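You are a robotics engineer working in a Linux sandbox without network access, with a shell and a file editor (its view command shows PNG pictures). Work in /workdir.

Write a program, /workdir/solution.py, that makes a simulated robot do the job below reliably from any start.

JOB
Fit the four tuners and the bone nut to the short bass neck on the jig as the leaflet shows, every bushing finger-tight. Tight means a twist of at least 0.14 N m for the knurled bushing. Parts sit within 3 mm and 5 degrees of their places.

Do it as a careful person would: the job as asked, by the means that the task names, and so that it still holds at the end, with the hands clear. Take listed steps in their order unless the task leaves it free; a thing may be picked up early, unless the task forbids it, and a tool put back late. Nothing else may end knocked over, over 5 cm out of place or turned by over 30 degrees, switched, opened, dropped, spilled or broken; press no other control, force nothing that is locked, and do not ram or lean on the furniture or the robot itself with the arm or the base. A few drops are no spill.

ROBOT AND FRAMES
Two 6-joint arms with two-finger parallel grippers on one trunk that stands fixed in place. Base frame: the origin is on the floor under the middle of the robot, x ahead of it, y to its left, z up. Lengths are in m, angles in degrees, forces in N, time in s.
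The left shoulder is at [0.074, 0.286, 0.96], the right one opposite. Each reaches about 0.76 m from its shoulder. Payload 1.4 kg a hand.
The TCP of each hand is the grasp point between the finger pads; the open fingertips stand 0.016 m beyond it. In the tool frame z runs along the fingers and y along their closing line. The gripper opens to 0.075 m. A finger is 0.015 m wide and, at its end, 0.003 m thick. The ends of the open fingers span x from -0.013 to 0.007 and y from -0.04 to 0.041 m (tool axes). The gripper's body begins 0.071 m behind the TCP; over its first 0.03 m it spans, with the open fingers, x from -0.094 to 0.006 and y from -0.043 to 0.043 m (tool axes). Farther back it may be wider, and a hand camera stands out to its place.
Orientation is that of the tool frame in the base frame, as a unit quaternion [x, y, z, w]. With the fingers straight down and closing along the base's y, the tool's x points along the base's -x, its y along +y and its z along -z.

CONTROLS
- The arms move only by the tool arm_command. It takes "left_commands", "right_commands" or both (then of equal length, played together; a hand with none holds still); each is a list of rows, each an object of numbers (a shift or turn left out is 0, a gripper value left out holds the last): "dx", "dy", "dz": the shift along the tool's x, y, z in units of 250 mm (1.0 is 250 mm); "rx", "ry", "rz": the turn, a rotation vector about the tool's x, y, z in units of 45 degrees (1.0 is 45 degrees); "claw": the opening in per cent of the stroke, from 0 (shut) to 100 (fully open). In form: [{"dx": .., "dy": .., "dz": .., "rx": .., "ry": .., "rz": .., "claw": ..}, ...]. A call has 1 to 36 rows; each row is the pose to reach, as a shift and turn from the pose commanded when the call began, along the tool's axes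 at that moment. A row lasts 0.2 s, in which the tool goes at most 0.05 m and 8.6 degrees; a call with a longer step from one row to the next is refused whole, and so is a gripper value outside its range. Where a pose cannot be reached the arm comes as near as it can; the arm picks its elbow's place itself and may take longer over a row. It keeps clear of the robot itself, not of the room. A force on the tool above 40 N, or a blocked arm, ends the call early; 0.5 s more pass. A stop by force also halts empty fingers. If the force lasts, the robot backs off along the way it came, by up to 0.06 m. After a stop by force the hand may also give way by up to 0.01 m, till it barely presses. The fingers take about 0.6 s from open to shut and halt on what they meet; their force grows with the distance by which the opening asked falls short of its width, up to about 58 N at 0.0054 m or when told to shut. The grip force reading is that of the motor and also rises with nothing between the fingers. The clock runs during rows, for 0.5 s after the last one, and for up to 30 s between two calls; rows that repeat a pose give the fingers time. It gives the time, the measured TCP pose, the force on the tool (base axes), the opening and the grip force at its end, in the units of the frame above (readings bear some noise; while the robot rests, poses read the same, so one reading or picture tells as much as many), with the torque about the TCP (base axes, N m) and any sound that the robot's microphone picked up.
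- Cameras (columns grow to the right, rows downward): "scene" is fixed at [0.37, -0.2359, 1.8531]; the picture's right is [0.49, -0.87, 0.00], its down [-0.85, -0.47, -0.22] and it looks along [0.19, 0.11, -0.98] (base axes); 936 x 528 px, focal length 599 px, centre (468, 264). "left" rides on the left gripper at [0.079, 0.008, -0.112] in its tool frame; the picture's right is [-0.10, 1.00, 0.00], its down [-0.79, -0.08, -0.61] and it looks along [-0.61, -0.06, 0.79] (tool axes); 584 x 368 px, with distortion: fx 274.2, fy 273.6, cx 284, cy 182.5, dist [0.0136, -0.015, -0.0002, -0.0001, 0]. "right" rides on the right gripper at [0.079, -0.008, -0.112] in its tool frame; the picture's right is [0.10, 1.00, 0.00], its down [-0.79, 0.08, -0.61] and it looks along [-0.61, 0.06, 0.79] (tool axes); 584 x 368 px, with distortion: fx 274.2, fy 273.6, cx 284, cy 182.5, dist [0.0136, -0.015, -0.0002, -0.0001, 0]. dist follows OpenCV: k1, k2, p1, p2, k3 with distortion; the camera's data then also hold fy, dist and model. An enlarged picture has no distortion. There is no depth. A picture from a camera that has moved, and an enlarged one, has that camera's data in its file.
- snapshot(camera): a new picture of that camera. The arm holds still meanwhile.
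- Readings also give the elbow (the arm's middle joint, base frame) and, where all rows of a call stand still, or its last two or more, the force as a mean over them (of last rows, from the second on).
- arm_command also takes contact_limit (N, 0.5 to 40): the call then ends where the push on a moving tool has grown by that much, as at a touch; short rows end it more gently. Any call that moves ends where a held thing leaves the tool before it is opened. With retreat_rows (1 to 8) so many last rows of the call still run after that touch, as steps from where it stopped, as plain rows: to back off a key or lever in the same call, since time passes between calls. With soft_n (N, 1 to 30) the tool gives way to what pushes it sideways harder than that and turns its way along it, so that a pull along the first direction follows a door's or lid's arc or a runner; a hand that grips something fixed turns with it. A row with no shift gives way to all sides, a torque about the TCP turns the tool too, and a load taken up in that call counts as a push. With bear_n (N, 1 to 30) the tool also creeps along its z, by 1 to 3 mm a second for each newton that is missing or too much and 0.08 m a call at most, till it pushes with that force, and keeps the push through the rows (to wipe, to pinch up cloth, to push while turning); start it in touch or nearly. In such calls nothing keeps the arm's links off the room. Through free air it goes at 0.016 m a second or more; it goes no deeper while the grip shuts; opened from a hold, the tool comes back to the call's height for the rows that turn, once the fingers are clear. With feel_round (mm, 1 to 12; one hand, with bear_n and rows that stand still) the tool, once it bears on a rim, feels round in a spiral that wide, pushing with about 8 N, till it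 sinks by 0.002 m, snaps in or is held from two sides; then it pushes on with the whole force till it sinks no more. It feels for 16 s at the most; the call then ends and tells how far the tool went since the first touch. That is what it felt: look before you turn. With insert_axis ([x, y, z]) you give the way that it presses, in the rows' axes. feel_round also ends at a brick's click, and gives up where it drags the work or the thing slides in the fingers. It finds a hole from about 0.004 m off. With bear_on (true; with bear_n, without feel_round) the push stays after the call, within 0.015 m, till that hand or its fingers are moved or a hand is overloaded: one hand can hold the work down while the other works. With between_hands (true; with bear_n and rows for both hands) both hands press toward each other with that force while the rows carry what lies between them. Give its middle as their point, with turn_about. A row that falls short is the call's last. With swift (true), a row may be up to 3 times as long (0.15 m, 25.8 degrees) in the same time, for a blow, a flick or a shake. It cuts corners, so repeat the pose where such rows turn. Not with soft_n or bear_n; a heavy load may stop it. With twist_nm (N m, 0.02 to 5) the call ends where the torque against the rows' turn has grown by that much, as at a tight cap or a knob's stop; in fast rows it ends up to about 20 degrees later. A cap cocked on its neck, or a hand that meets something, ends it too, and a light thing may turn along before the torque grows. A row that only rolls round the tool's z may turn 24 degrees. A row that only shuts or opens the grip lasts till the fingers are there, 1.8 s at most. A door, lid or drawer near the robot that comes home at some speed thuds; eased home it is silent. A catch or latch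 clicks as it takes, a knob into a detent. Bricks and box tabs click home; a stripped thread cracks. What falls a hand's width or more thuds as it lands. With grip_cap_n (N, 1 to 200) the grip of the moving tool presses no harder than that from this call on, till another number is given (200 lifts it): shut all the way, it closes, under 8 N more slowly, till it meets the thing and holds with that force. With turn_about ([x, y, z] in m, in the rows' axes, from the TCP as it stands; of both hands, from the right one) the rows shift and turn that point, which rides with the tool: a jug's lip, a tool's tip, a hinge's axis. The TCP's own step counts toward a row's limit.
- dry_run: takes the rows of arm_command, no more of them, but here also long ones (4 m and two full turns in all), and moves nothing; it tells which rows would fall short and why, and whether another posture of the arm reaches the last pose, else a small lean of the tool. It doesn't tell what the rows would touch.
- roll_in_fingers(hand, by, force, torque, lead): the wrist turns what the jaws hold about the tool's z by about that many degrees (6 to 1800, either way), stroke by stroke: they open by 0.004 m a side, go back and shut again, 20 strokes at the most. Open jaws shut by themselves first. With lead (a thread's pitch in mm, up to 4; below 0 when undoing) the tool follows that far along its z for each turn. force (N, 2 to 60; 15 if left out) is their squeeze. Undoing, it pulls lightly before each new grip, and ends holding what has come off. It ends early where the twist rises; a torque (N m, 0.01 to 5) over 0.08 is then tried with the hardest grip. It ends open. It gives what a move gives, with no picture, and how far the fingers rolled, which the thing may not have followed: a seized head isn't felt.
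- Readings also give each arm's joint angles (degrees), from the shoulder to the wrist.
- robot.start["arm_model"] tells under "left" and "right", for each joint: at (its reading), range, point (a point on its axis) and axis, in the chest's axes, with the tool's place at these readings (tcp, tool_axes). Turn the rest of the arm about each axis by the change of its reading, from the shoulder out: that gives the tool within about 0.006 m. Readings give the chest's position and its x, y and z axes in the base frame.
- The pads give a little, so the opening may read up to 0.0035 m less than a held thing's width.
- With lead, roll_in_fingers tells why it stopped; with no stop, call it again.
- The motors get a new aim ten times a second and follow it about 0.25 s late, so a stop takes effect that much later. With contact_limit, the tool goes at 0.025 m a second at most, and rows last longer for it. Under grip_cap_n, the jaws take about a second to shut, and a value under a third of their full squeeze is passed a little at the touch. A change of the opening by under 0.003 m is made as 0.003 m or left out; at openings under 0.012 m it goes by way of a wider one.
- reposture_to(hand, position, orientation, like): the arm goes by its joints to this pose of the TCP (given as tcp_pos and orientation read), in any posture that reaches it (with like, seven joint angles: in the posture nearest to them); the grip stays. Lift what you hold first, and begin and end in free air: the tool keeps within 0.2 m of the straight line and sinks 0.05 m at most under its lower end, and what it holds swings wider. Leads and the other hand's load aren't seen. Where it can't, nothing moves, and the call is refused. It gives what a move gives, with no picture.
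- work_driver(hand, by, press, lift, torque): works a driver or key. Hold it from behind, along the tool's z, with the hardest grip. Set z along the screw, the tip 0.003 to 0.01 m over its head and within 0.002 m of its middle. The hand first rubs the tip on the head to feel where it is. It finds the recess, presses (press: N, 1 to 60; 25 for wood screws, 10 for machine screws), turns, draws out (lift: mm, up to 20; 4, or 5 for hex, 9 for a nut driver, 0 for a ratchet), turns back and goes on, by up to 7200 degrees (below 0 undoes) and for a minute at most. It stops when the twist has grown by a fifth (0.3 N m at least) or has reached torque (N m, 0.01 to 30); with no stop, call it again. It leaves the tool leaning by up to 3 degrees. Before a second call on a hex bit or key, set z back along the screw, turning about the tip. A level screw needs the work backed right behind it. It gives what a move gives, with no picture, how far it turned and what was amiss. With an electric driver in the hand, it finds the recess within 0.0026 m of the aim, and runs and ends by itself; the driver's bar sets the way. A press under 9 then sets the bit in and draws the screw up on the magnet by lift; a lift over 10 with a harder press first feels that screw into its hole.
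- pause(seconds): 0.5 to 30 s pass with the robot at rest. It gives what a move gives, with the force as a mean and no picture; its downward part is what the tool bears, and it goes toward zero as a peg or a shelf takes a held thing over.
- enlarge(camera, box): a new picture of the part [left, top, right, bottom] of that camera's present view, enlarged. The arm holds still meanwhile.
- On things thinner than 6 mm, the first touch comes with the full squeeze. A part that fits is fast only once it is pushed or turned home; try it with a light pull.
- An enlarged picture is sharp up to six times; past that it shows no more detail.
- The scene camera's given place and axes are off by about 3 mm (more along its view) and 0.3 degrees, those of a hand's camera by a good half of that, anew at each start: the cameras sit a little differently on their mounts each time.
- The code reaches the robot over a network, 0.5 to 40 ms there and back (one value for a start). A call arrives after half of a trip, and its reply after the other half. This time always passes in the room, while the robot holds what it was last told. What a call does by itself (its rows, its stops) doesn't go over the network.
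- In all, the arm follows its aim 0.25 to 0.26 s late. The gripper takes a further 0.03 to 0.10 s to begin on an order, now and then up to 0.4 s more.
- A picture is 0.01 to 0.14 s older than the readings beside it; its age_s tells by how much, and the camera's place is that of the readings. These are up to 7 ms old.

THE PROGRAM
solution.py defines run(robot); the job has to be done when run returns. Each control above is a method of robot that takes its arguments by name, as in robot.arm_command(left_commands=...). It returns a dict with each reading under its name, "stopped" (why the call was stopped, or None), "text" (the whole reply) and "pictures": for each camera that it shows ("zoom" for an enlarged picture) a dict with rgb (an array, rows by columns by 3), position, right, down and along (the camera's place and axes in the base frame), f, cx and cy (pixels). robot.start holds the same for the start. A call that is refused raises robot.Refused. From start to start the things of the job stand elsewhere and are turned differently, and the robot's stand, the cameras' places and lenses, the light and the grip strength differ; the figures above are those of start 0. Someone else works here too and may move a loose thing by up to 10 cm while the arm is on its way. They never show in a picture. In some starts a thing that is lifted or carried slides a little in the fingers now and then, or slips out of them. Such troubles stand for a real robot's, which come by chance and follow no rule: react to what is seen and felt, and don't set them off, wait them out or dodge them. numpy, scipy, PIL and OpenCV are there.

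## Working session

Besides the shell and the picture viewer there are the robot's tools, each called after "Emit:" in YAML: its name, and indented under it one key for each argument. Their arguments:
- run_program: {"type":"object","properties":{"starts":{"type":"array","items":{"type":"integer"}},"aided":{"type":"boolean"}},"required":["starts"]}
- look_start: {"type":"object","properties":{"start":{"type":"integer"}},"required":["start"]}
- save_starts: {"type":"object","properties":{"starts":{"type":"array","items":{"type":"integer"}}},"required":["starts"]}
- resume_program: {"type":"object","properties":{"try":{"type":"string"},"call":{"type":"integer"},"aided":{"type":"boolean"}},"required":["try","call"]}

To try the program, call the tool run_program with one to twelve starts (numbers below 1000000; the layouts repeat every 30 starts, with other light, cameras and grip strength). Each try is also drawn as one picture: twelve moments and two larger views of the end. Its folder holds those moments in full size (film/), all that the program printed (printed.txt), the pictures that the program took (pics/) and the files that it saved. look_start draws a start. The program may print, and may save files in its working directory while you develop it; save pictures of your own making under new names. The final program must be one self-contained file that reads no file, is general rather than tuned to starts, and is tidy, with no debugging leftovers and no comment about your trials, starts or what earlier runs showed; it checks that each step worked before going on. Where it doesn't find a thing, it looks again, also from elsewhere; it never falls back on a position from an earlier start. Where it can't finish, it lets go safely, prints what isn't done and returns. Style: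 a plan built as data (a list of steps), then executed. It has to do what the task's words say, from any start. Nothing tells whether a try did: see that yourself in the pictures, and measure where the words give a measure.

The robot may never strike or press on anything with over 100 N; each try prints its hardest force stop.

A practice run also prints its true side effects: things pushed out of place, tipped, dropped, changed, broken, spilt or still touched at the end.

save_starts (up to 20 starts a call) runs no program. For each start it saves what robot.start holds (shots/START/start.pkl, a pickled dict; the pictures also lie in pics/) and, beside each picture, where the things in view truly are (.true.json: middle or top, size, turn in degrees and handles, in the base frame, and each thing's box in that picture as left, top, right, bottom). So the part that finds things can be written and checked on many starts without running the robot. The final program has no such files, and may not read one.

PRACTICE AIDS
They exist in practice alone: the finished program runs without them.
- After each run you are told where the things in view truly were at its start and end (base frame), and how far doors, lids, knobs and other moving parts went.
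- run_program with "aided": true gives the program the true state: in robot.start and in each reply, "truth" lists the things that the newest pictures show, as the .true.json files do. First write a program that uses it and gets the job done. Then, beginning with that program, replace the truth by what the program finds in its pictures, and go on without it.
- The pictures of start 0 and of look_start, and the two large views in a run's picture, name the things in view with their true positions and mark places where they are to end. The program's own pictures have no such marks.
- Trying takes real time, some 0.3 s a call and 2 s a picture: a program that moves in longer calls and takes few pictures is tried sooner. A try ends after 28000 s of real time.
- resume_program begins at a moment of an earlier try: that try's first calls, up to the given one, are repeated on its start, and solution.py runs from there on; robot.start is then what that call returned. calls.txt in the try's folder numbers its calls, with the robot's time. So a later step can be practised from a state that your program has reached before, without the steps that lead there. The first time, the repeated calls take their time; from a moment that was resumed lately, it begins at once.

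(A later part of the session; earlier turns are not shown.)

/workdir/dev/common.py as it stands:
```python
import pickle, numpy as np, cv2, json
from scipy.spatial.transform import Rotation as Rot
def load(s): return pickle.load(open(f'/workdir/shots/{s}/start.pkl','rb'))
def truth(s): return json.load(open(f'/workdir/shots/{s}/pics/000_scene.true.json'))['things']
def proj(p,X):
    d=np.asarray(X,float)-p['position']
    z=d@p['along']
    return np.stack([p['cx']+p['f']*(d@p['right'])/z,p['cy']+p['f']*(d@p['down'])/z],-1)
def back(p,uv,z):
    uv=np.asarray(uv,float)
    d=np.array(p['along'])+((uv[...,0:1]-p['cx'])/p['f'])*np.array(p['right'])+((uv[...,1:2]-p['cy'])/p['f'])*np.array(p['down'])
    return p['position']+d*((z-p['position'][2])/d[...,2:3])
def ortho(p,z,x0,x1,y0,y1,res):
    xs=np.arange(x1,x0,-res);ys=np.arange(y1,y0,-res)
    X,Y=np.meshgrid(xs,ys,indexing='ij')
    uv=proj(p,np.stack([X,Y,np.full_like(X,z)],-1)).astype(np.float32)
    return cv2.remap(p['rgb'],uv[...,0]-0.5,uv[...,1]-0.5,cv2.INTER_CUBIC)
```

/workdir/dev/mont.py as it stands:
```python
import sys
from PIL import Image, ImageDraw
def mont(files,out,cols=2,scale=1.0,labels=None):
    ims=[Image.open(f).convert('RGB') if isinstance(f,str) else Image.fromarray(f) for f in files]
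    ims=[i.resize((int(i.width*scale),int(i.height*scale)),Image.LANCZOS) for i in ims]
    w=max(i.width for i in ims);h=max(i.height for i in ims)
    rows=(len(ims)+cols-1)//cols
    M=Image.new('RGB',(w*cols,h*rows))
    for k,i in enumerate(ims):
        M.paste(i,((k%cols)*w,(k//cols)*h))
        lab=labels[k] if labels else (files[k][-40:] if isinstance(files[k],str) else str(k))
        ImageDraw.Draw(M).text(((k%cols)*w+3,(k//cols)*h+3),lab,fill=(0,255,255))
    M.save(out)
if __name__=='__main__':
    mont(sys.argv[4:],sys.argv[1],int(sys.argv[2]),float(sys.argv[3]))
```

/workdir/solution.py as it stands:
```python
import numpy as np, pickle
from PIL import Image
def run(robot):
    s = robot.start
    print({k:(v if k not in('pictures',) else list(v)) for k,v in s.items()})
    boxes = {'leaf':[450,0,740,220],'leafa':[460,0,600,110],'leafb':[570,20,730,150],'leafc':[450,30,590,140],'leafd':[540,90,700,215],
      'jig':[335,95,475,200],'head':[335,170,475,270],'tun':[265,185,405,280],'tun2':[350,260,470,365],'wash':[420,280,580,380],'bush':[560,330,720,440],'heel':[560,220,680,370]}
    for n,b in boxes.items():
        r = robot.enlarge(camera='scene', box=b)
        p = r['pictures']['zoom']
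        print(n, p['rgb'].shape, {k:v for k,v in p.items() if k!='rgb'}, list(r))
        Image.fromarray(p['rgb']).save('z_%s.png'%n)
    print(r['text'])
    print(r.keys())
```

View /tmp/m1.png

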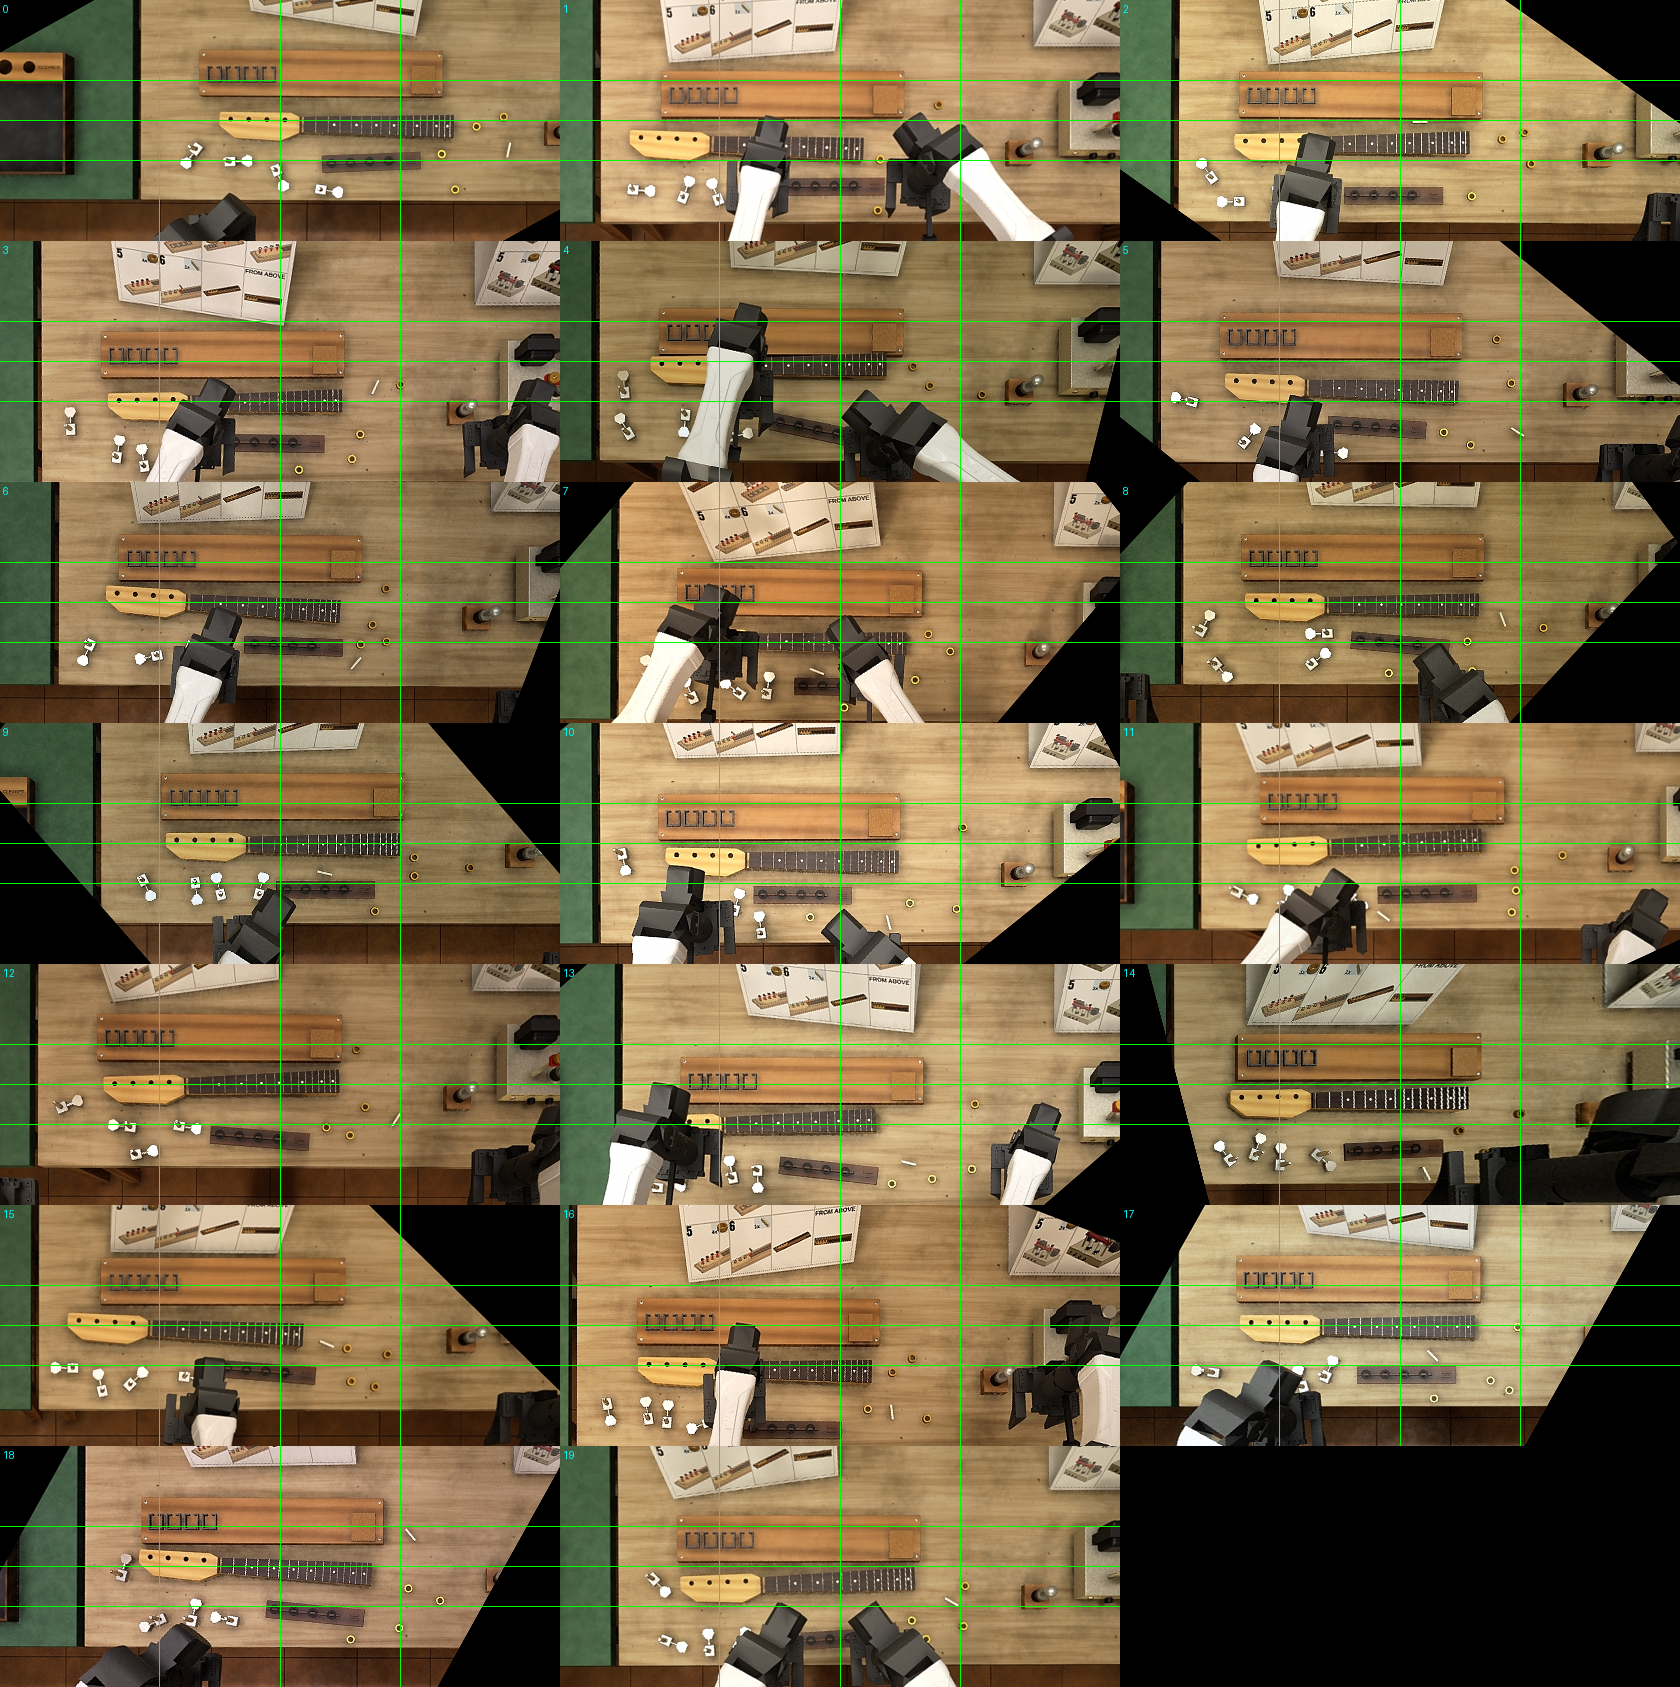

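```bash
cd /workdir/dev; python3 -c "import matplotlib; print(matplotlib.__version__)"; python3 -c "import scipy,cv2,numpy; print(scipy.__version__,cv2.__version__,numpy.__version__)"; cat > kin.py <<'EOF'
import numpy as np
L1,L2,OFF,L3,L4,TX=0.264,0.2522,np.radians(13.76),0.0739,0.1664,0.044
LIM=np.array([[-148,173],[-88,118],[2,175],[-88,88],[2,178],[-118,118]],float)
SG={'left':-1,'right':1}
def Rz(a): c,s=np.cos(a),np.sin(a); return np.array([[c,-s,0],[s,c,0],[0,0,1.]])
def Ry(a): c,s=np.cos(a),np.sin(a); return np.array([[c,0,s],[0,1,0],[-s,0,c]])
def Rx(a): c,s=np.cos(a),np.sin(a); return np.array([[1,0,0],[0,c,-s],[0,s,c]])
def base(h): return np.array([0.06,-0.3*SG[h],0.96])
def fk(h,q):
    q=np.radians(q);s=SG[h]
    R=Rz(s*q[0]);p=base(h)+R@[0.02,0,0]
    R=R@Ry(q[1]);p=p+R@[0,0,L1]
    R=R@Ry(q[2]);p=p+R@Ry(-OFF)@[0,0,L2]
    R=R@Ry(q[3]);p=p+R@[0,0,L3]
    R=R@Rx(s*(q[4]-np.pi/2))@Rz(s*q[5])
    return p+R@[TX,0,L4],R
def ik(h,P,R):
    s=SG[h]
    w=P-R@[TX,0,L4]-base(h)
    a=np.arctan2(w[1],w[0]);M=Rz(-a)@R;z=M[:,2]
    q6=np.arcsin(np.clip(-z[1],-1,1));pit=np.arctan2(z[0],z[2])%(2*np.pi)
    N=Rx(-q6)@Ry(-pit)@M;q7=np.arctan2(N[1,0],N[0,0])
    r=np.hypot(w[0],w[1])-0.02-L3*np.sin(pit);zz=w[2]-L3*np.cos(pit)
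    d=np.hypot(r,zz)
    c=(d*d-L1*L1-L2*L2)/(2*L1*L2)
    e=np.arccos(np.clip(c,-1,1))
    q2=np.arctan2(r,zz)-np.arctan2(L2*np.sin(e),L1+L2*np.cos(e));q4=e+OFF
    return np.degrees([s*a,q2,q4,pit-q2-q4,s*q6+np.pi/2,s*q7]),L1+L2-d
def ok(h,P,R,m=0.003,am=3):
    q,sl=ik(h,P,R)
    return sl>m and (q>LIM[:,0]+am).all() and (q<LIM[:,1]-am).all()
def ori(yaw,lean,roll=0):
    return Rz(np.radians(yaw))@Rx(np.radians(roll))@Ry(np.radians(180-lean))
EOF
python3 - <<'EOF'
from common import *
from kin import *
for s in range(0,20,4):
  st=load(s)
  for h in ('left','right'):
    q=np.array(st[h+'_joint angles'])[[0,1,3,4,5,6]]
    P,R=fk(h,q);R0=Rot.from_quat(st[h+'_orientation']).as_matrix()
    print(h,np.round((P-st[h+'_tcp_pos'])*1000,1),np.round(np.degrees(Rot.from_matrix(R0.T@R).as_rotvec()),2),np.round(ik(h,np.array(st[h+'_tcp_pos']),R0)[0]-q,2))
for r in (0.50,0.55,0.60,0.65,0.70,0.72):
    print('r',r,'   yaw -180..180 step 5')
    for lean in range(-80,81,5):
        row=''.join('#' if ok('left',np.array([0.06+r,0.3,0.80]),ori(y,lean)) else ('|' if y%90==0 else '.') for y in range(-180,181,5))
        if '#' in row: print('%4d'%lean,row)
EOF
```

```text
1.16.1 4.12.0 2.3.5
left [-0.2 -0.1  0.4] [ 0.09 -0.05  0.03] [-0.03  0.12 -0.04  0.03  0.03  0.  ]
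right [ 0.2 -0.2  0.2] [0.05 0.   0.03] [-0.03 -0.03  0.08 -0.02 -0.04 -0.06]
left [0.2 0.  0. ] [ 0.01 -0.14  0.04] [-0.    0.1  -0.09  0.14 -0.02  0.04]
right [ 0.   0.2 -0.4] [-0.08  0.08 -0.01] [ 0.03 -0.05 -0.03  0.07  0.11  0.04]
left [-0.3 -0.2 -0.2] [ 0.07 -0.03 -0.03] [ 0.03  0.06 -0.12  0.04  0.07  0.  ]
right [ 0.2  0.1 -0. ] [-0.02 -0.08  0.  ] [-0.01  0.03 -0.02  0.08 -0.03 -0.01]
left [ 0.2  0.  -0.1] [-0.03  0.03 -0.01] [-0.04 -0.03  0.01  0.02 -0.04 -0.06]
right [ 0.1 -0.1 -0.2] [ 0.09  0.06 -0.09] [-0.06 -0.04 -0.    0.02 -0.1   0.04]
left [ 0.   0.4 -0.2] [-0.14 -0.05  0.06] [-0.02  0.04 -0.07  0.07 -0.14  0.04]
right [ 0.2  0.  -0.1] [ 0.05 -0.01  0.03] [-0.03 -0.02  0.01  0.03 -0.04 -0.06]
r 0.5    yaw -180..180 step 5
 -80 |.............##..|.................|.................|..##.............|
 -75 |............###..|.................|.................|..###............|
 -70 |............###..|.................|.................|..###............|
 -65 |...........#####.|.................|.................|.#####...........|
 -60 |...........#####.|.................|.................|.#####...........|
 -55 |...........#####.|.................|.................|.#####...........|
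 -50 |...........######|.................|.................|######...........|
 -45 |...........######|.................|.................|######...........|
 -40 |..........#######|.................|.................|#######..........|
 -35 |..........########.................|.................########..........|
 -30 |...........#######.................|.................#######...........|
 -25 |...........#######.................|.................#######...........|
 -20 |...........########................|................########...........|
 -15 |...........#########...............|...............#########...........|
 -10 |...........##########..............|..............##########...........|
  -5 |...........###########.............|.............###########...........|
   0 |............#############..........|..........#############............|
   5 |............###############################################............|
  10 |............###############################################............|
  15 |.............#############################################.............|
  20 |.............#############################################.............|
  25 |..............###########################################..............|
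  30 |...............#########################################...............|
  35 |................#######################################................|
  40 |.................#####################################.................|
  45 |.................#####################################.................|
  50 |.................|###################################|.................|
  55 |.................|###################################|.................|
  60 |.................|###################################|.................|
  65 |.................|.#################################.|.................|
  70 |.................|.#################################.|.................|
  75 |.................|..###############################..|.................|
  80 |.................|..###############################..|.................|
r 0.55    yaw -180..180 step 5
 -80 |.............#...|.................|.................|...#.............|
 -75 |.............#...|.................|.................|...#.............|
 -70 |............##...|.................|.................|...##............|
 -65 |............##...|.................|.................|...##............|
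 -60 |...........###...|.................|.................|...###...........|
 -55 |...........###...|.................|.................|...###...........|
 -50 |...........###...|.................|.................|...###...........|
 -45 |...........####..|.................|.................|..####...........|
 -40 |...........####..|.................|.................|..####...........|
 -35 |...........####..|.................|.................|..####...........|
 -30 |...........####..|.................|.................|..####...........|
 -25 |...........####..|.................|.................|..####...........|
 -20 |...........###...|.................|.................|...###...........|
 -15 |...........###...|.................|.................|...###...........|
 -10 |...........###...|.................|.................|...###...........|
  -5 |...........##....|.................|.................|....##...........|
  20 |.................|.......#####################.......|.................|
  25 |.................|....###########################....|.................|
  30 |.................|...#############################...|.................|
  35 |.................|...#############################...|.................|
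  40 |.................|..###############################..|.................|
  45 |.................|..###############################..|.................|
  50 |.................|..###############################..|.................|
  55 |.................|..###############################..|.................|
  60 |.................|..###############################..|.................|
  65 |.................|..###############################..|.................|
  70 |.................|..###############################..|.................|
  75 |.................|...#############################...|.................|
  80 |.................|...#############################...|.................|
r 0.6    yaw -180..180 step 5
 -70 |............#....|.................|.................|....#............|
 -65 |............#....|.................|.................|....#............|
 -60 |............#....|.................|.................|....#............|
 -55 |...........#.....|.................|.................|.....#...........|
 -50 |...........#.....|.................|.................|.....#...........|
 -45 |...........#.....|.................|.................|.....#...........|
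 -40 |...........#.....|.................|.................|.....#...........|
 -35 |...........#.....|.................|.................|.....#...........|
  30 |.................|............###########............|.................|
  35 |.................|.........#################.........|.................|
  40 |.................|.......#####################.......|.................|
  45 |.................|......#######################......|.................|
  50 |.................|.....#########################.....|.................|
  55 |.................|.....#########################.....|.................|
  60 |.................|....###########################....|.................|
  65 |.................|....###########################....|.................|
  70 |.................|....###########################....|.................|
  75 |.................|....###########################....|.................|
  80 |.................|....###########################....|.................|
r 0.65    yaw -180..180 step 5
  40 |.................|................###................|.................|
  45 |.................|...........#############...........|.................|
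  50 |.................|.........#################.........|.................|
  55 |.................|........###################........|.................|
  60 |.................|.......#####################.......|.................|
  65 |.................|.......#####################.......|.................|
  70 |.................|......#######################......|.................|
  75 |.................|......#######################......|.................|
  80 |.................|.....#########################.....|.................|
r 0.7    yaw -180..180 step 5
  55 |.................|...............#####...............|.................|
  60 |.................|............###########............|.................|
  65 |.................|...........#############...........|.................|
  70 |.................|..........###############..........|.................|
  75 |.................|.........#################.........|.................|
  80 |.................|.........#################.........|.................|
r 0.72    yaw -180..180 step 5
  65 |.................|.............#########.............|.................|
  70 |.................|............###########............|.................|
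  75 |.................|...........#############...........|.................|
  80 |.................|..........###############..........|.................|Traceback (most recent call last):
  File "<string>", line 1, in <module>
    import matplotlib; print(matplotlib.__version__)
    ^^^^^^^^^^^^^^^^^
ModuleNotFoundError: No module named 'matplotlib'
```

```bash
cd /workdir/dev; python3 - <<'EOF'
from common import *
from scipy.optimize import least_squares
import itertools
def projd(p,C,R,X):
    d=(X-C)@R
    x=d[...,:2]/d[...,2:]
    r2=(x**2).sum(-1,keepdims=True)
    k=p.get('dist',[0]*5)
    x=x*(1+k[0]*r2+k[1]*r2*r2)
    return x*[p['f'],p.get('fy',p['f'])]+[p['cx'],p['cy']]
for s in range(20):
  st=load(s)
  for h in ('scene','left','right'):
    T=json.load(open(f'/workdir/shots/{s}/pics/000_{h}.true.json'))['things']
    p=st['pictures'][h];H,W=p['rgb'].shape[:2]
    T=[t for t in T if t['box'][0]>1 and t['box'][1]>1 and t['box'][2]<W-2 and t['box'][3]<H-2 and t['name'] in('washer','knurled bushing','bone nut','bass tuner')]
    if len(T)<4: continue
    X=np.array([t['centre'] for t in T]);U=np.array([[(t['box'][0]+t['box'][2])/2,(t['box'][1]+t['box'][3])/2] for t in T])
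    R0=np.stack([p['right'],p['down'],p['along']],1);C0=np.array(p['position'])
    e=projd(p,C0,R0,X)-U
    print(s,h,len(T),'mean px err',np.round(e.mean(0),1),'sd',np.round(e.std(0),1))
EOF
python3 mont.py /tmp/m1.png 3 1 ../shots/{1,2,3,4,6,9}/pics/000_left.png
```

```text
0 scene 13 mean px err [-1.6  0.6] sd [1.2 0.6]Traceback (most recent call last):
  File "<stdin>", line 16, in <module>
KeyError: 'box'
```

View /tmp/m1.png

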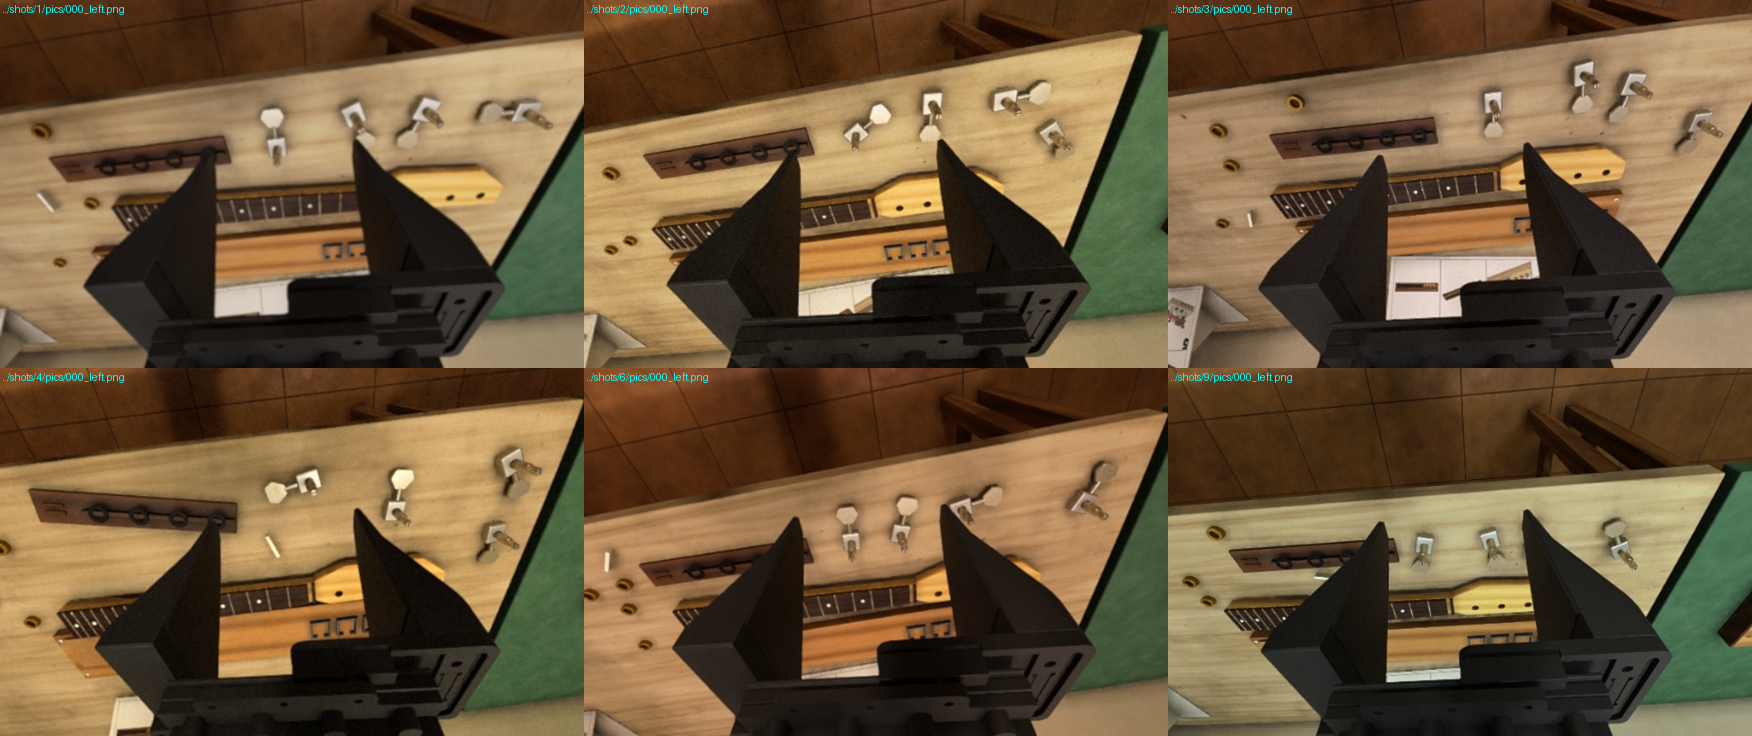

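```bash
cd /workdir/dev; python3 - <<'EOF'
from common import *
from scipy.optimize import least_squares
def projd(p,C,R,X):
    d=(X-C)@R
    x=d[...,:2]/d[...,2:]
    r2=(x**2).sum(-1,keepdims=True)
    k=p.get('dist',[0]*5)
    x=x*(1+k[0]*r2+k[1]*r2*r2)
    return x*[p['f'],p.get('fy',p['f'])]+[p['cx'],p['cy']]
print(open('/workdir/shots/1/pics/000_left.true.json').read()[:700])
for s in range(20):
  st=load(s)
  for h in ('scene','left','right'):
    T=json.load(open(f'/workdir/shots/{s}/pics/000_{h}.true.json'))['things']
    p=st['pictures'][h];H,W=p['rgb'].shape[:2]
    T=[t for t in T if 'box' in t and t['box'][0]>1 and t['box'][1]>1 and t['box'][2]<W-2 and t['box'][3]<H-2 and t['name'] in('washer','knurled bushing','bone nut','bass tuner')]
    R0=np.stack([p['right'],p['down'],p['along']],1);C0=np.array(p['position'])
    ex=''
    if h!='scene':
        Rt=Rot.from_quat(st[h+'_orientation']).as_matrix()
        ex=(np.round((C0-st[h+'_tcp_pos'])@Rt,4),np.round(Rt.T@R0[:,2],3),p['f'],p['cx'],p['cy'])
    if len(T)<3: continue
    X=np.array([t['centre'] for t in T]);U=np.array([[(t['box'][0]+t['box'][2])/2,(t['box'][1]+t['box'][3])/2] for t in T])
    e=projd(p,C0,R0,X)-U
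    print(s,h,len(T),'mean px err',np.round(e.mean(0),1),'sd',np.round(e.std(0),1),*ex)
EOF
```

```text
{"time_s": 0.0, "things": [{"name": "short bass neck", "centre": [0.529, 0.241, 0.754], "size": [0.583, 0.07, 0.029], "yaw": -92.0, "tilt": 0, "foot_top_z": [0.74, 0.769], "box": [111, 166, 503, 232]}, {"name": "bone nut", "centre": [0.488, -0.161, 0.745], "size": [0.005, 0.038, 0.011], "yaw": 88.0, "tilt": 0, "foot_top_z": [0.74, 0.751], "box": [36, 189, 58, 211]}, {"name": "bass tuner", "centre": [0.425, 0.506, 0.766], "size": [0.029, 0.07, 0.052], "yaw": 176.0, "tilt": 0, "foot_top_z": [0.74, 0.792], "box": [477, 99, 554, 131]}, {"name": "washer", "centre": [0.435, 0.116, 0.756], "size": [0.024, 0.024, 0.002], "yaw": -90.0, "tilt": 0, "foot_top_z": [0.755, 0.757], "box": [199, 149, 217, 1
0 scene 13 mean px err [-1.6  0.6] sd [1.2 0.6]
0 left 6 mean px err [20.  -1.4] sd [5.  4.7] [ 0.0796  0.0085 -0.1127] [-0.609 -0.061  0.791] 274.2 284.0 182.5
0 right 8 mean px err [-2.4 -2.2] sd [0.6 0.7] [ 0.0782 -0.0072 -0.1126] [-0.608  0.059  0.791] 274.2 284.0 182.5
1 scene 10 mean px err [-2.7  1.1] sd [0.9 0.9]
1 left 12 mean px err [0.4 2.9] sd [1.9 5.8] [ 0.0791  0.0071 -0.1127] [-0.61  -0.059  0.79 ] 274.2 284.0 182.5
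1 right 10 mean px err [-26.1 -12.2] sd [2.4 3.7] [ 0.0796 -0.0072 -0.1123] [-0.61   0.059  0.79 ] 274.2 284.0 182.5
2 scene 12 mean px err [-0.5 -0.7] sd [2.  1.5]
2 left 11 mean px err [-8.4 -5. ] sd [ 6.9 10.7] [ 0.079   0.0071 -0.1127] [-0.608 -0.062  0.791] 274.2 284.0 182.5
2 right 6 mean px err [-7.5  4.7] sd [1.7 2.5] [ 0.0793 -0.0072 -0.1122] [-0.61   0.057  0.79 ] 274.2 284.0 182.5
3 scene 12 mean px err [-3.6  1.8] sd [1.3 1.2]
3 left 13 mean px err [1.2 5.5] sd [1.4 6.8] [ 0.0799  0.0077 -0.1125] [-0.61  -0.061  0.79 ] 274.2 284.0 182.5
3 right 4 mean px err [ -0.5 -11.3] sd [1.6 4.1] [ 0.0788 -0.0071 -0.1123] [-0.61   0.061  0.79 ] 274.2 284.0 182.5
4 scene 11 mean px err [-2.1  3.6] sd [1.6 1.2]
4 left 10 mean px err [ 18.7 -17.5] sd [8.5 6.8] [ 0.0794  0.0085 -0.1124] [-0.61  -0.062  0.79 ] 274.2 284.0 182.5
4 right 9 mean px err [19.4 10.4] sd [5.5 3. ] [ 0.0784 -0.0077 -0.1124] [-0.607  0.059  0.792] 274.2 284.0 182.5
5 scene 12 mean px err [-0.9  0.5] sd [1.6 0.9]
5 left 11 mean px err [-2.1 17.2] sd [3.6 4.4] [ 0.079   0.0081 -0.1128] [-0.608 -0.06   0.792] 274.2 284.0 182.5
5 right 7 mean px err [16.8  6.6] sd [4.4 2.4] [ 0.0786 -0.0077 -0.1121] [-0.609  0.058  0.791] 274.2 284.0 182.5
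6 scene 12 mean px err [-0.5 -1.6] sd [1.5 3.9]
6 left 11 mean px err [  5.7 -11.1] sd [ 5. 15.] [ 0.0782  0.0078 -0.1127] [-0.609 -0.06   0.791] 274.2 284.0 182.5
6 right 5 mean px err [ 8.5 -4.6] sd [0.7 0.5] [ 0.0788 -0.0084 -0.1125] [-0.608  0.058  0.792] 274.2 284.0 182.5
7 scene 12 mean px err [-2.6  3.9] sd [1.1 2.8]
7 left 11 mean px err [ 9.5 -8.6] sd [5.5 5.2] [ 0.0782  0.0076 -0.1126] [-0.61  -0.061  0.79 ] 274.2 284.0 182.5
7 right 9 mean px err [-3.7  6.3] sd [2.6 8.3] [ 0.0796 -0.0082 -0.1123] [-0.61   0.061  0.79 ] 274.2 284.0 182.5
8 scene 13 mean px err [-1.8 -3. ] sd [0.8 1.6]
8 left 5 mean px err [-12.1   2.3] sd [3.4 3.8] [ 0.0782  0.0075 -0.1125] [-0.609 -0.059  0.791] 274.2 284.0 182.5
8 right 8 mean px err [ 7.3 11.6] sd [2.5 2.1] [ 0.079  -0.0085 -0.1125] [-0.609  0.06   0.791] 274.2 284.0 182.5
9 scene 13 mean px err [-1.3  3.6] sd [0.8 0.8]
9 left 11 mean px err [12.2  3.5] sd [3.1 3. ] [ 0.0787  0.0084 -0.1126] [-0.61 -0.06  0.79] 274.2 284.0 182.5
9 right 9 mean px err [-1.9 -1.6] sd [1.6 0.5] [ 0.0789 -0.0082 -0.1122] [-0.61   0.059  0.79 ] 274.2 284.0 182.5
10 scene 12 mean px err [-0.2  2.2] sd [1.1 1.6]
10 left 8 mean px err [2.6 3.5] sd [3.3 5.6] [ 0.0783  0.0079 -0.1125] [-0.609 -0.059  0.791] 274.2 284.0 182.5
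10 right 6 mean px err [-12.9   2.1] sd [2.2 7.2] [ 0.079  -0.0084 -0.1125] [-0.608  0.06   0.791] 274.2 284.0 182.5
11 scene 12 mean px err [-1.  -4.4] sd [0.9 2. ]
11 left 12 mean px err [-4.4  8.4] sd [2.3 5.5] [ 0.0786  0.0081 -0.1125] [-0.61  -0.059  0.79 ] 274.2 284.0 182.5
11 right 5 mean px err [ 7.6 -3.7] sd [0.9 3. ] [ 0.0785 -0.008  -0.1122] [-0.609  0.061  0.791] 274.2 284.0 182.5
12 scene 13 mean px err [ 0.9 -0.1] sd [0.6 0.9]
12 left 9 mean px err [-1.5  7.5] sd [3.4 5.3] [ 0.0783  0.0077 -0.1126] [-0.611 -0.06   0.79 ] 274.2 284.0 182.5
12 right 4 mean px err [-7.8 -7.9] sd [5.2 1.3] [ 0.079  -0.0085 -0.1125] [-0.61   0.059  0.79 ] 274.2 284.0 182.5
13 scene 13 mean px err [-0.4 -3.8] sd [2.6 2.9]
13 left 11 mean px err [-0.7  2.1] sd [3.8 7.7] [ 0.0789  0.0085 -0.1126] [-0.608 -0.06   0.792] 274.2 284.0 182.5
13 right 5 mean px err [-4.1 -0.1] sd [1.4 1.1] [ 0.0785 -0.0082 -0.1122] [-0.61   0.061  0.79 ] 274.2 284.0 182.5
14 scene 12 mean px err [ 3.6 -1.9] sd [0.8 3.6]
14 left 12 mean px err [-7.2  4. ] sd [2.8 4.7] [ 0.0788  0.0069 -0.1125] [-0.61  -0.059  0.79 ] 274.2 284.0 182.5
14 right 10 mean px err [1.1 0.3] sd [ 2.5 11.7] [ 0.0797 -0.0077 -0.1125] [-0.608  0.061  0.791] 274.2 284.0 182.5
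15 scene 13 mean px err [-3.6 -0.3] sd [2.4 2.5]
15 left 11 mean px err [-21.   -3.4] sd [7.5 8.8] [ 0.0783  0.0084 -0.1125] [-0.609 -0.061  0.791] 274.2 284.0 182.5
15 right 4 mean px err [6.4 5.5] sd [1.8 1.9] [ 0.0788 -0.0086 -0.1125] [-0.609  0.059  0.791] 274.2 284.0 182.5
16 scene 13 mean px err [ 1.3 -3.6] sd [1.  1.2]
16 left 11 mean px err [17.4  3.2] sd [4.8 3.1] [ 0.0793  0.0071 -0.1125] [-0.61  -0.059  0.79 ] 274.2 284.0 182.5
16 right 4 mean px err [  4.  -11.8] sd [0.5 0.8] [ 0.0794 -0.0071 -0.1122] [-0.609  0.058  0.791] 274.2 284.0 182.5
17 scene 12 mean px err [0.4 1.3] sd [0.4 2.1]
17 left 12 mean px err [20.2  6.3] sd [7.  7.8] [ 0.0794  0.0085 -0.113 ] [-0.611 -0.059  0.79 ] 274.2 284.0 182.5
17 right 6 mean px err [-6.3  5.5] sd [0.9 0.7] [ 0.0784 -0.0072 -0.1123] [-0.611  0.059  0.79 ] 274.2 284.0 182.5
18 scene 13 mean px err [-1.2 -2.4] sd [1.  2.4]
18 left 10 mean px err [ 30. -12.] sd [ 7.  10.4] [ 0.0794  0.0083 -0.1124] [-0.61  -0.061  0.79 ] 274.2 284.0 182.5
18 right 8 mean px err [  1.1 -14.5] sd [1.9 6.3] [ 0.0782 -0.0073 -0.1124] [-0.609  0.058  0.791] 274.2 284.0 182.5
19 scene 12 mean px err [0.5 3.1] sd [1.3 1.4]
19 left 12 mean px err [16.9 -5.8] sd [3.1 7.4] [ 0.0785  0.0071 -0.1124] [-0.609 -0.059  0.791] 274.2 284.0 182.5
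19 right 12 mean px err [15.4  6. ] sd [4.9 2.8] [ 0.0794 -0.0079 -0.1125] [-0.609  0.062  0.791] 274.2 284.0 182.5
```

```bash
cd /workdir; cat > dev/hdr.py <<'EOF'
import time, pickle
import numpy as np, cv2
from PIL import Image
from scipy.spatial.transform import Rotation as Rot
EOF
cat dev/hdr.py dev/kin.py > solution.py; cat >> solution.py <<'EOF'
LOG=[]
def pose(r,h): return np.array(r[h+'_tcp_pos']),Rot.from_quat(r[h+'_orientation']).as_matrix()
class B:
    def __init__(s,robot):
        s.robot=robot;s.r=robot.start;s.cmd={h:pose(s.r,h) for h in SG};s.n=0
    def call(s,name,**k):
        t=time.time();r=getattr(s.robot,name)(**k);dt=time.time()-t
        if 'time_s' in r: s.r=r
        print(name,'%.2fs'%dt,'t=',r.get('time_s'),'stopped',r.get('stopped'),list(r.get('pictures',{})))
        return r
    def rep(s,h):
        P,R=pose(s.r,h);P0,R0=s.cmd[h]
        q=np.array(s.r[h+'_joint angles'])[[0,1,3,4,5,6]]
        print('   ',h,'err mm',np.round((P-P0)*1000,1),'deg',np.round(np.degrees(Rot.from_matrix(R@R0.T).as_rotvec()),2),'dq',np.round(q-ik(h,P0,R0)[0],2),'q',q,'F',s.r[h+'_ft_force'],s.r[h+'_moment'],s.r[h+'_grip_width'],s.r[h+'_grip_force'])
    def go(s,h,P,R,claw=None,**k):
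        P=np.array(P,float);assert ok(h,P,R,0.0,0),(P,ik(h,P,R))
        P0,R0=s.cmd[h];qa=ik(h,P0,R0)[0];qb=ik(h,P,R)[0]
        for n in range(1,37):
            ps=[fk(h,qa+(qb-qa)*i/n) for i in range(n+1)]
            if all(np.linalg.norm(a[0]-b[0])<0.04 and Rot.from_matrix(a[1].T@b[1]).magnitude()<0.13 for a,b in zip(ps,ps[1:])): break
        rows=[]
        for p,r in ps[1:]:
            d=R0.T@(p-P0)/0.25;w=np.degrees(Rot.from_matrix(R0.T@r).as_rotvec())/45
            row=dict(zip(['dx','dy','dz','rx','ry','rz'],map(float,[*d,*w])))
            if claw is not None: row['claw']=claw
            rows.append(row)
        r=s.call('arm_command',**{h+'_commands':rows},**k);s.cmd[h]=(P,R);s.rep(h);return r
    def pic(s,cam,name,box=None):
        r=s.call('snapshot',camera=cam) if box is None else s.call('enlarge',camera=cam,box=box)
        p=r['pictures'][cam if box is None else 'zoom']
        p={k:p[k] for k in p}
        LOG.append((name,cam,p,{k:v for k,v in s.r.items() if k not in('pictures',)}))
        Image.fromarray(p['rgb']).save(name+'.png')
def run(robot):
    b=B(robot)
    r=b.go('left',[0.35,0.25,0.95],ori(0,20))
    print(r['text']);print(type(r['pictures']))
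    b.pic('left','a0')
    r=b.go('left',[0.45,0.25,0.86],ori(0,45))
    b.pic('left','a1')
    r=b.go('left',[0.52,0.12,0.82],ori(-10,55))
    b.pic('left','a2')
    b.pic('left','a2z',[146,80,438,264])
    r=b.go('left',[0.52,0.12,0.90],ori(-10,45))
    r=b.go('left',[0.68,0.2,0.85],ori(-5,50))
    b.pic('left','a3')
    b.pic('scene','a3s')
    b.pic('left','a3z',[146,80,438,264])
    r=b.call('pause',seconds=2);b.rep('left');print(r['text'])
    r=b.go('right',[0.45,-0.3,0.95],ori(30,30))
    r=b.go('right',[0.56,-0.04,0.87],ori(60,55))
    b.pic('right','b1')
    b.pic('right','b1z',[146,80,438,264])
    for i in range(6):
        P,R=b.cmd['left']; b.go('left',P+[0,0.001,0],R)
    for i in range(6):
        P,R=b.cmd['left']; b.go('left',P+[0,-0.001,0],R)
    for i in range(6):
        P,R=b.cmd['left']; b.go('left',P+[0,0,0.002],R)
    for i in range(6):
        P,R=b.cmd['left']; b.go('left',P+[0,0,-0.002],R)
    pickle.dump(LOG,open('log.pkl','wb'))
EOF
```

```text
(no output)
```

Emit:
run_program:
  starts: [9]

```text
start 9: the program ran to its end; ended at 33 s after 41 calls; force stops 0; side effects: none; picture: runs/004_start9/film.png
truly, at the start (base frame, m): short bass neck middle [0.588, 0.002, 0.755], turned -90.0 degrees; bone nut middle [0.524, -0.106, 0.745], turned -13.0 degrees; bass tuner middle [0.48, 0.217, 0.766], turned 96.0 degrees; washer middle [0.483, -0.01, 0.756], turned -90.0 degrees; bass tuner middle [0.488, 0.343, 0.766], turned 116.0 degrees; washer middle [0.483, -0.058, 0.756], turned -90.0 degrees; bass tuner middle [0.489, 0.16, 0.766], turned -76.0 degrees; washer middle [0.483, -0.106, 0.756], turned -90.0 degrees; bass tuner middle [0.49, 0.054, 0.766], turned -105.0 degrees; washer middle [0.483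, -0.154, 0.756], turned -90.0 degrees; knurled bushing middle [0.538, -0.474, 0.744], turned 174.0 degrees; knurled bushing middle [0.564, -0.333, 0.744], turned 167.0 degrees; knurled bushing middle [0.429, -0.234, 0.744], turned -103.0 degrees; knurled bushing middle [0.517, -0.333, 0.744], turned -31.0 degrees; washer rest middle [0.483, -0.11, 0.747], turned -90.0 degrees; valve middle [0.568, -0.595, 0.793], turned -90.0 degrees
truly, at the end (base frame, m): short bass neck middle [0.588, 0.002, 0.755], turned -90.0 degrees; bone nut middle [0.524, -0.106, 0.745], turned -13.0 degrees; bass tuner middle [0.48, 0.217, 0.766], turned 96.0 degrees; washer middle [0.483, -0.01, 0.756], turned -90.0 degrees; bass tuner middle [0.488, 0.343, 0.766], turned 116.0 degrees; washer middle [0.483, -0.058, 0.756], turned -90.0 degrees; bass tuner middle [0.489, 0.16, 0.766], turned -76.0 degrees; washer middle [0.483, -0.106, 0.756], turned -90.0 degrees; bass tuner middle [0.49, 0.054, 0.766], turned -105.0 degrees; washer middle [0.483, -0.154, 0.756], turned -90.0 degrees; knurled bushing middle [0.538, -0.474, 0.744], turned 174.0 degrees; knurled bushing middle [0.564, -0.333, 0.744], turned 167.0 degrees; knurled bushing middle [0.429, -0.234, 0.744], turned -103.0 degrees; knurled bushing middle [0.517, -0.333, 0.744], turned -31.0 degrees; washer rest middle [0.483, -0.11, 0.747], turned -90.0 degrees; tuner leaflet middle [0.929, 0.025, 0.873], turned -88.0 degrees
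4] F [0.7, -0.5, 0.2] [-0.01, -0.02, -0.01] 0.0749 0.1
arm_command 0.51s t= 26.0 stopped None []
    left err mm [3.  0.8 5. ] deg [-0.16 -0.87  0.39] dq [-0.04 -0.28 -0.03 -0.6   0.22  0.22] q [ 9.9 53.1 67.7  8.4 94.   3.4] F [1.4, -0.7, 0.8] [-0.04, -0.05, 0.0] 0.0749 0.1
arm_command 0.51s t= 26.8 stopped None []
    left err mm [3.  0.6 3. ] deg [-0.16 -0.87  0.39] dq [-0.04 -0.12  0.15 -0.93  0.22  0.22] q [ 9.9 53.1 67.7  8.4 94.   3.4] F [0.6, -0.6, 0.4] [0.0, -0.05, -0.01] 0.0749 0.0
arm_command 0.49s t= 27.5 stopped None []
    left err mm [2.9 0.5 1.1] deg [-0.16 -0.87  0.39] dq [-0.04  0.04  0.33 -1.27  0.22  0.22] q [ 9.9 53.1 67.7  8.4 94.   3.4] F [0.2, -0.4, 0.1] [-0.04, -0.05, 0.02] 0.0749 0.0
arm_command 0.44s t= 28.2 stopped None []
    left err mm [ 1.9  0.7 -1.7] deg [-0.1  -0.61  0.28] dq [-0.04  0.19  0.52 -1.31  0.22  0.22] q [ 9.9 53.1 67.7  8.7 94.   3.4] F [0.5, -0.5, -0.7] [-0.03, -0.02, 0.03] 0.0749 0.1
arm_command 0.56s t= 29.0 stopped None []
    left err mm [ 0.8  0.3 -4.5] deg [-0.09 -0.36  0.28] dq [-0.04  0.34  0.71 -1.25  0.22  0.22] q [ 9.9 53.1 67.7  9.1 94.   3.4] F [0.3, 0.4, -1.0] [-0.03, -0.02, 0.04] 0.0749 0.0
arm_command 0.76s t= 29.7 stopped None []
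    left err mm [ 0.7  0.2 -2.6] deg [-0.09 -0.36  0.28] dq [-0.04  0.19  0.52 -0.91  0.22  0.22] q [ 9.9 53.1 67.7  9.1 94.   3.4] F [0.1, -0.6, 0.1] [-0.02, -0.05, 0.03] 0.0749 0.1
arm_command 0.50s t= 30.4 stopped None []
    left err mm [ 0.4  0.9 -0.5] deg [-0.09 -0.36  0.28] dq [-0.04  0.04  0.33 -0.57  0.22  0.22] q [ 9.9 53.1 67.7  9.1 94.   3.4] F [0.7, -0.2, -0.1] [-0.01, -0.02, 0.02] 0.0749 0.0
arm_command 0.46s t= 31.2 stopped None []
    left err mm [0.5 1.4 1.4] deg [-0.14 -0.3   0.39] dq [-0.14 -0.12  0.15 -0.23  0.22  0.22] q [ 9.8 53.1 67.7  9.1 94.   3.4] F [0.5, -0.1, 0.7] [0.01, 0.01, 0.0] 0.0749 0.0
arm_command 0.53s t= 31.9 stopped None []
    left err mm [0.3 0.7 3.2] deg [-0.09 -0.36  0.28] dq [-0.04 -0.28 -0.03  0.1   0.22  0.22] q [ 9.9 53.1 67.7  9.1 94.   3.4] F [1.9, -0.7, 0.0] [-0.02, -0.01, 0.01] 0.0749 0.0
arm_command 0.37s t= 32.7 stopped None []
    left err mm [0.3 0.8 5.1] deg [-0.09 -0.2   0.29] dq [-0.04 -0.44 -0.2   0.44  0.22  0.22] q [ 9.9 53.1 67.7  9.1 94.   3.4] F [0.9, -0.8, 1.2] [0.0, 0.04, 0.0] 0.0749 0.0
arm_command 0.38s t= 33.4 stopped None []
    left err mm [0.5 1.1 6.8] deg [-0.09 -0.2   0.29] dq [-0.04 -0.6  -0.37  0.77  0.22  0.22] q [ 9.9 53.1 67.7  9.1 94.   3.4] F [1.2, -0.1, -0.3] [0.01, 0.0, 0.02] 0.0749 0.2
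```

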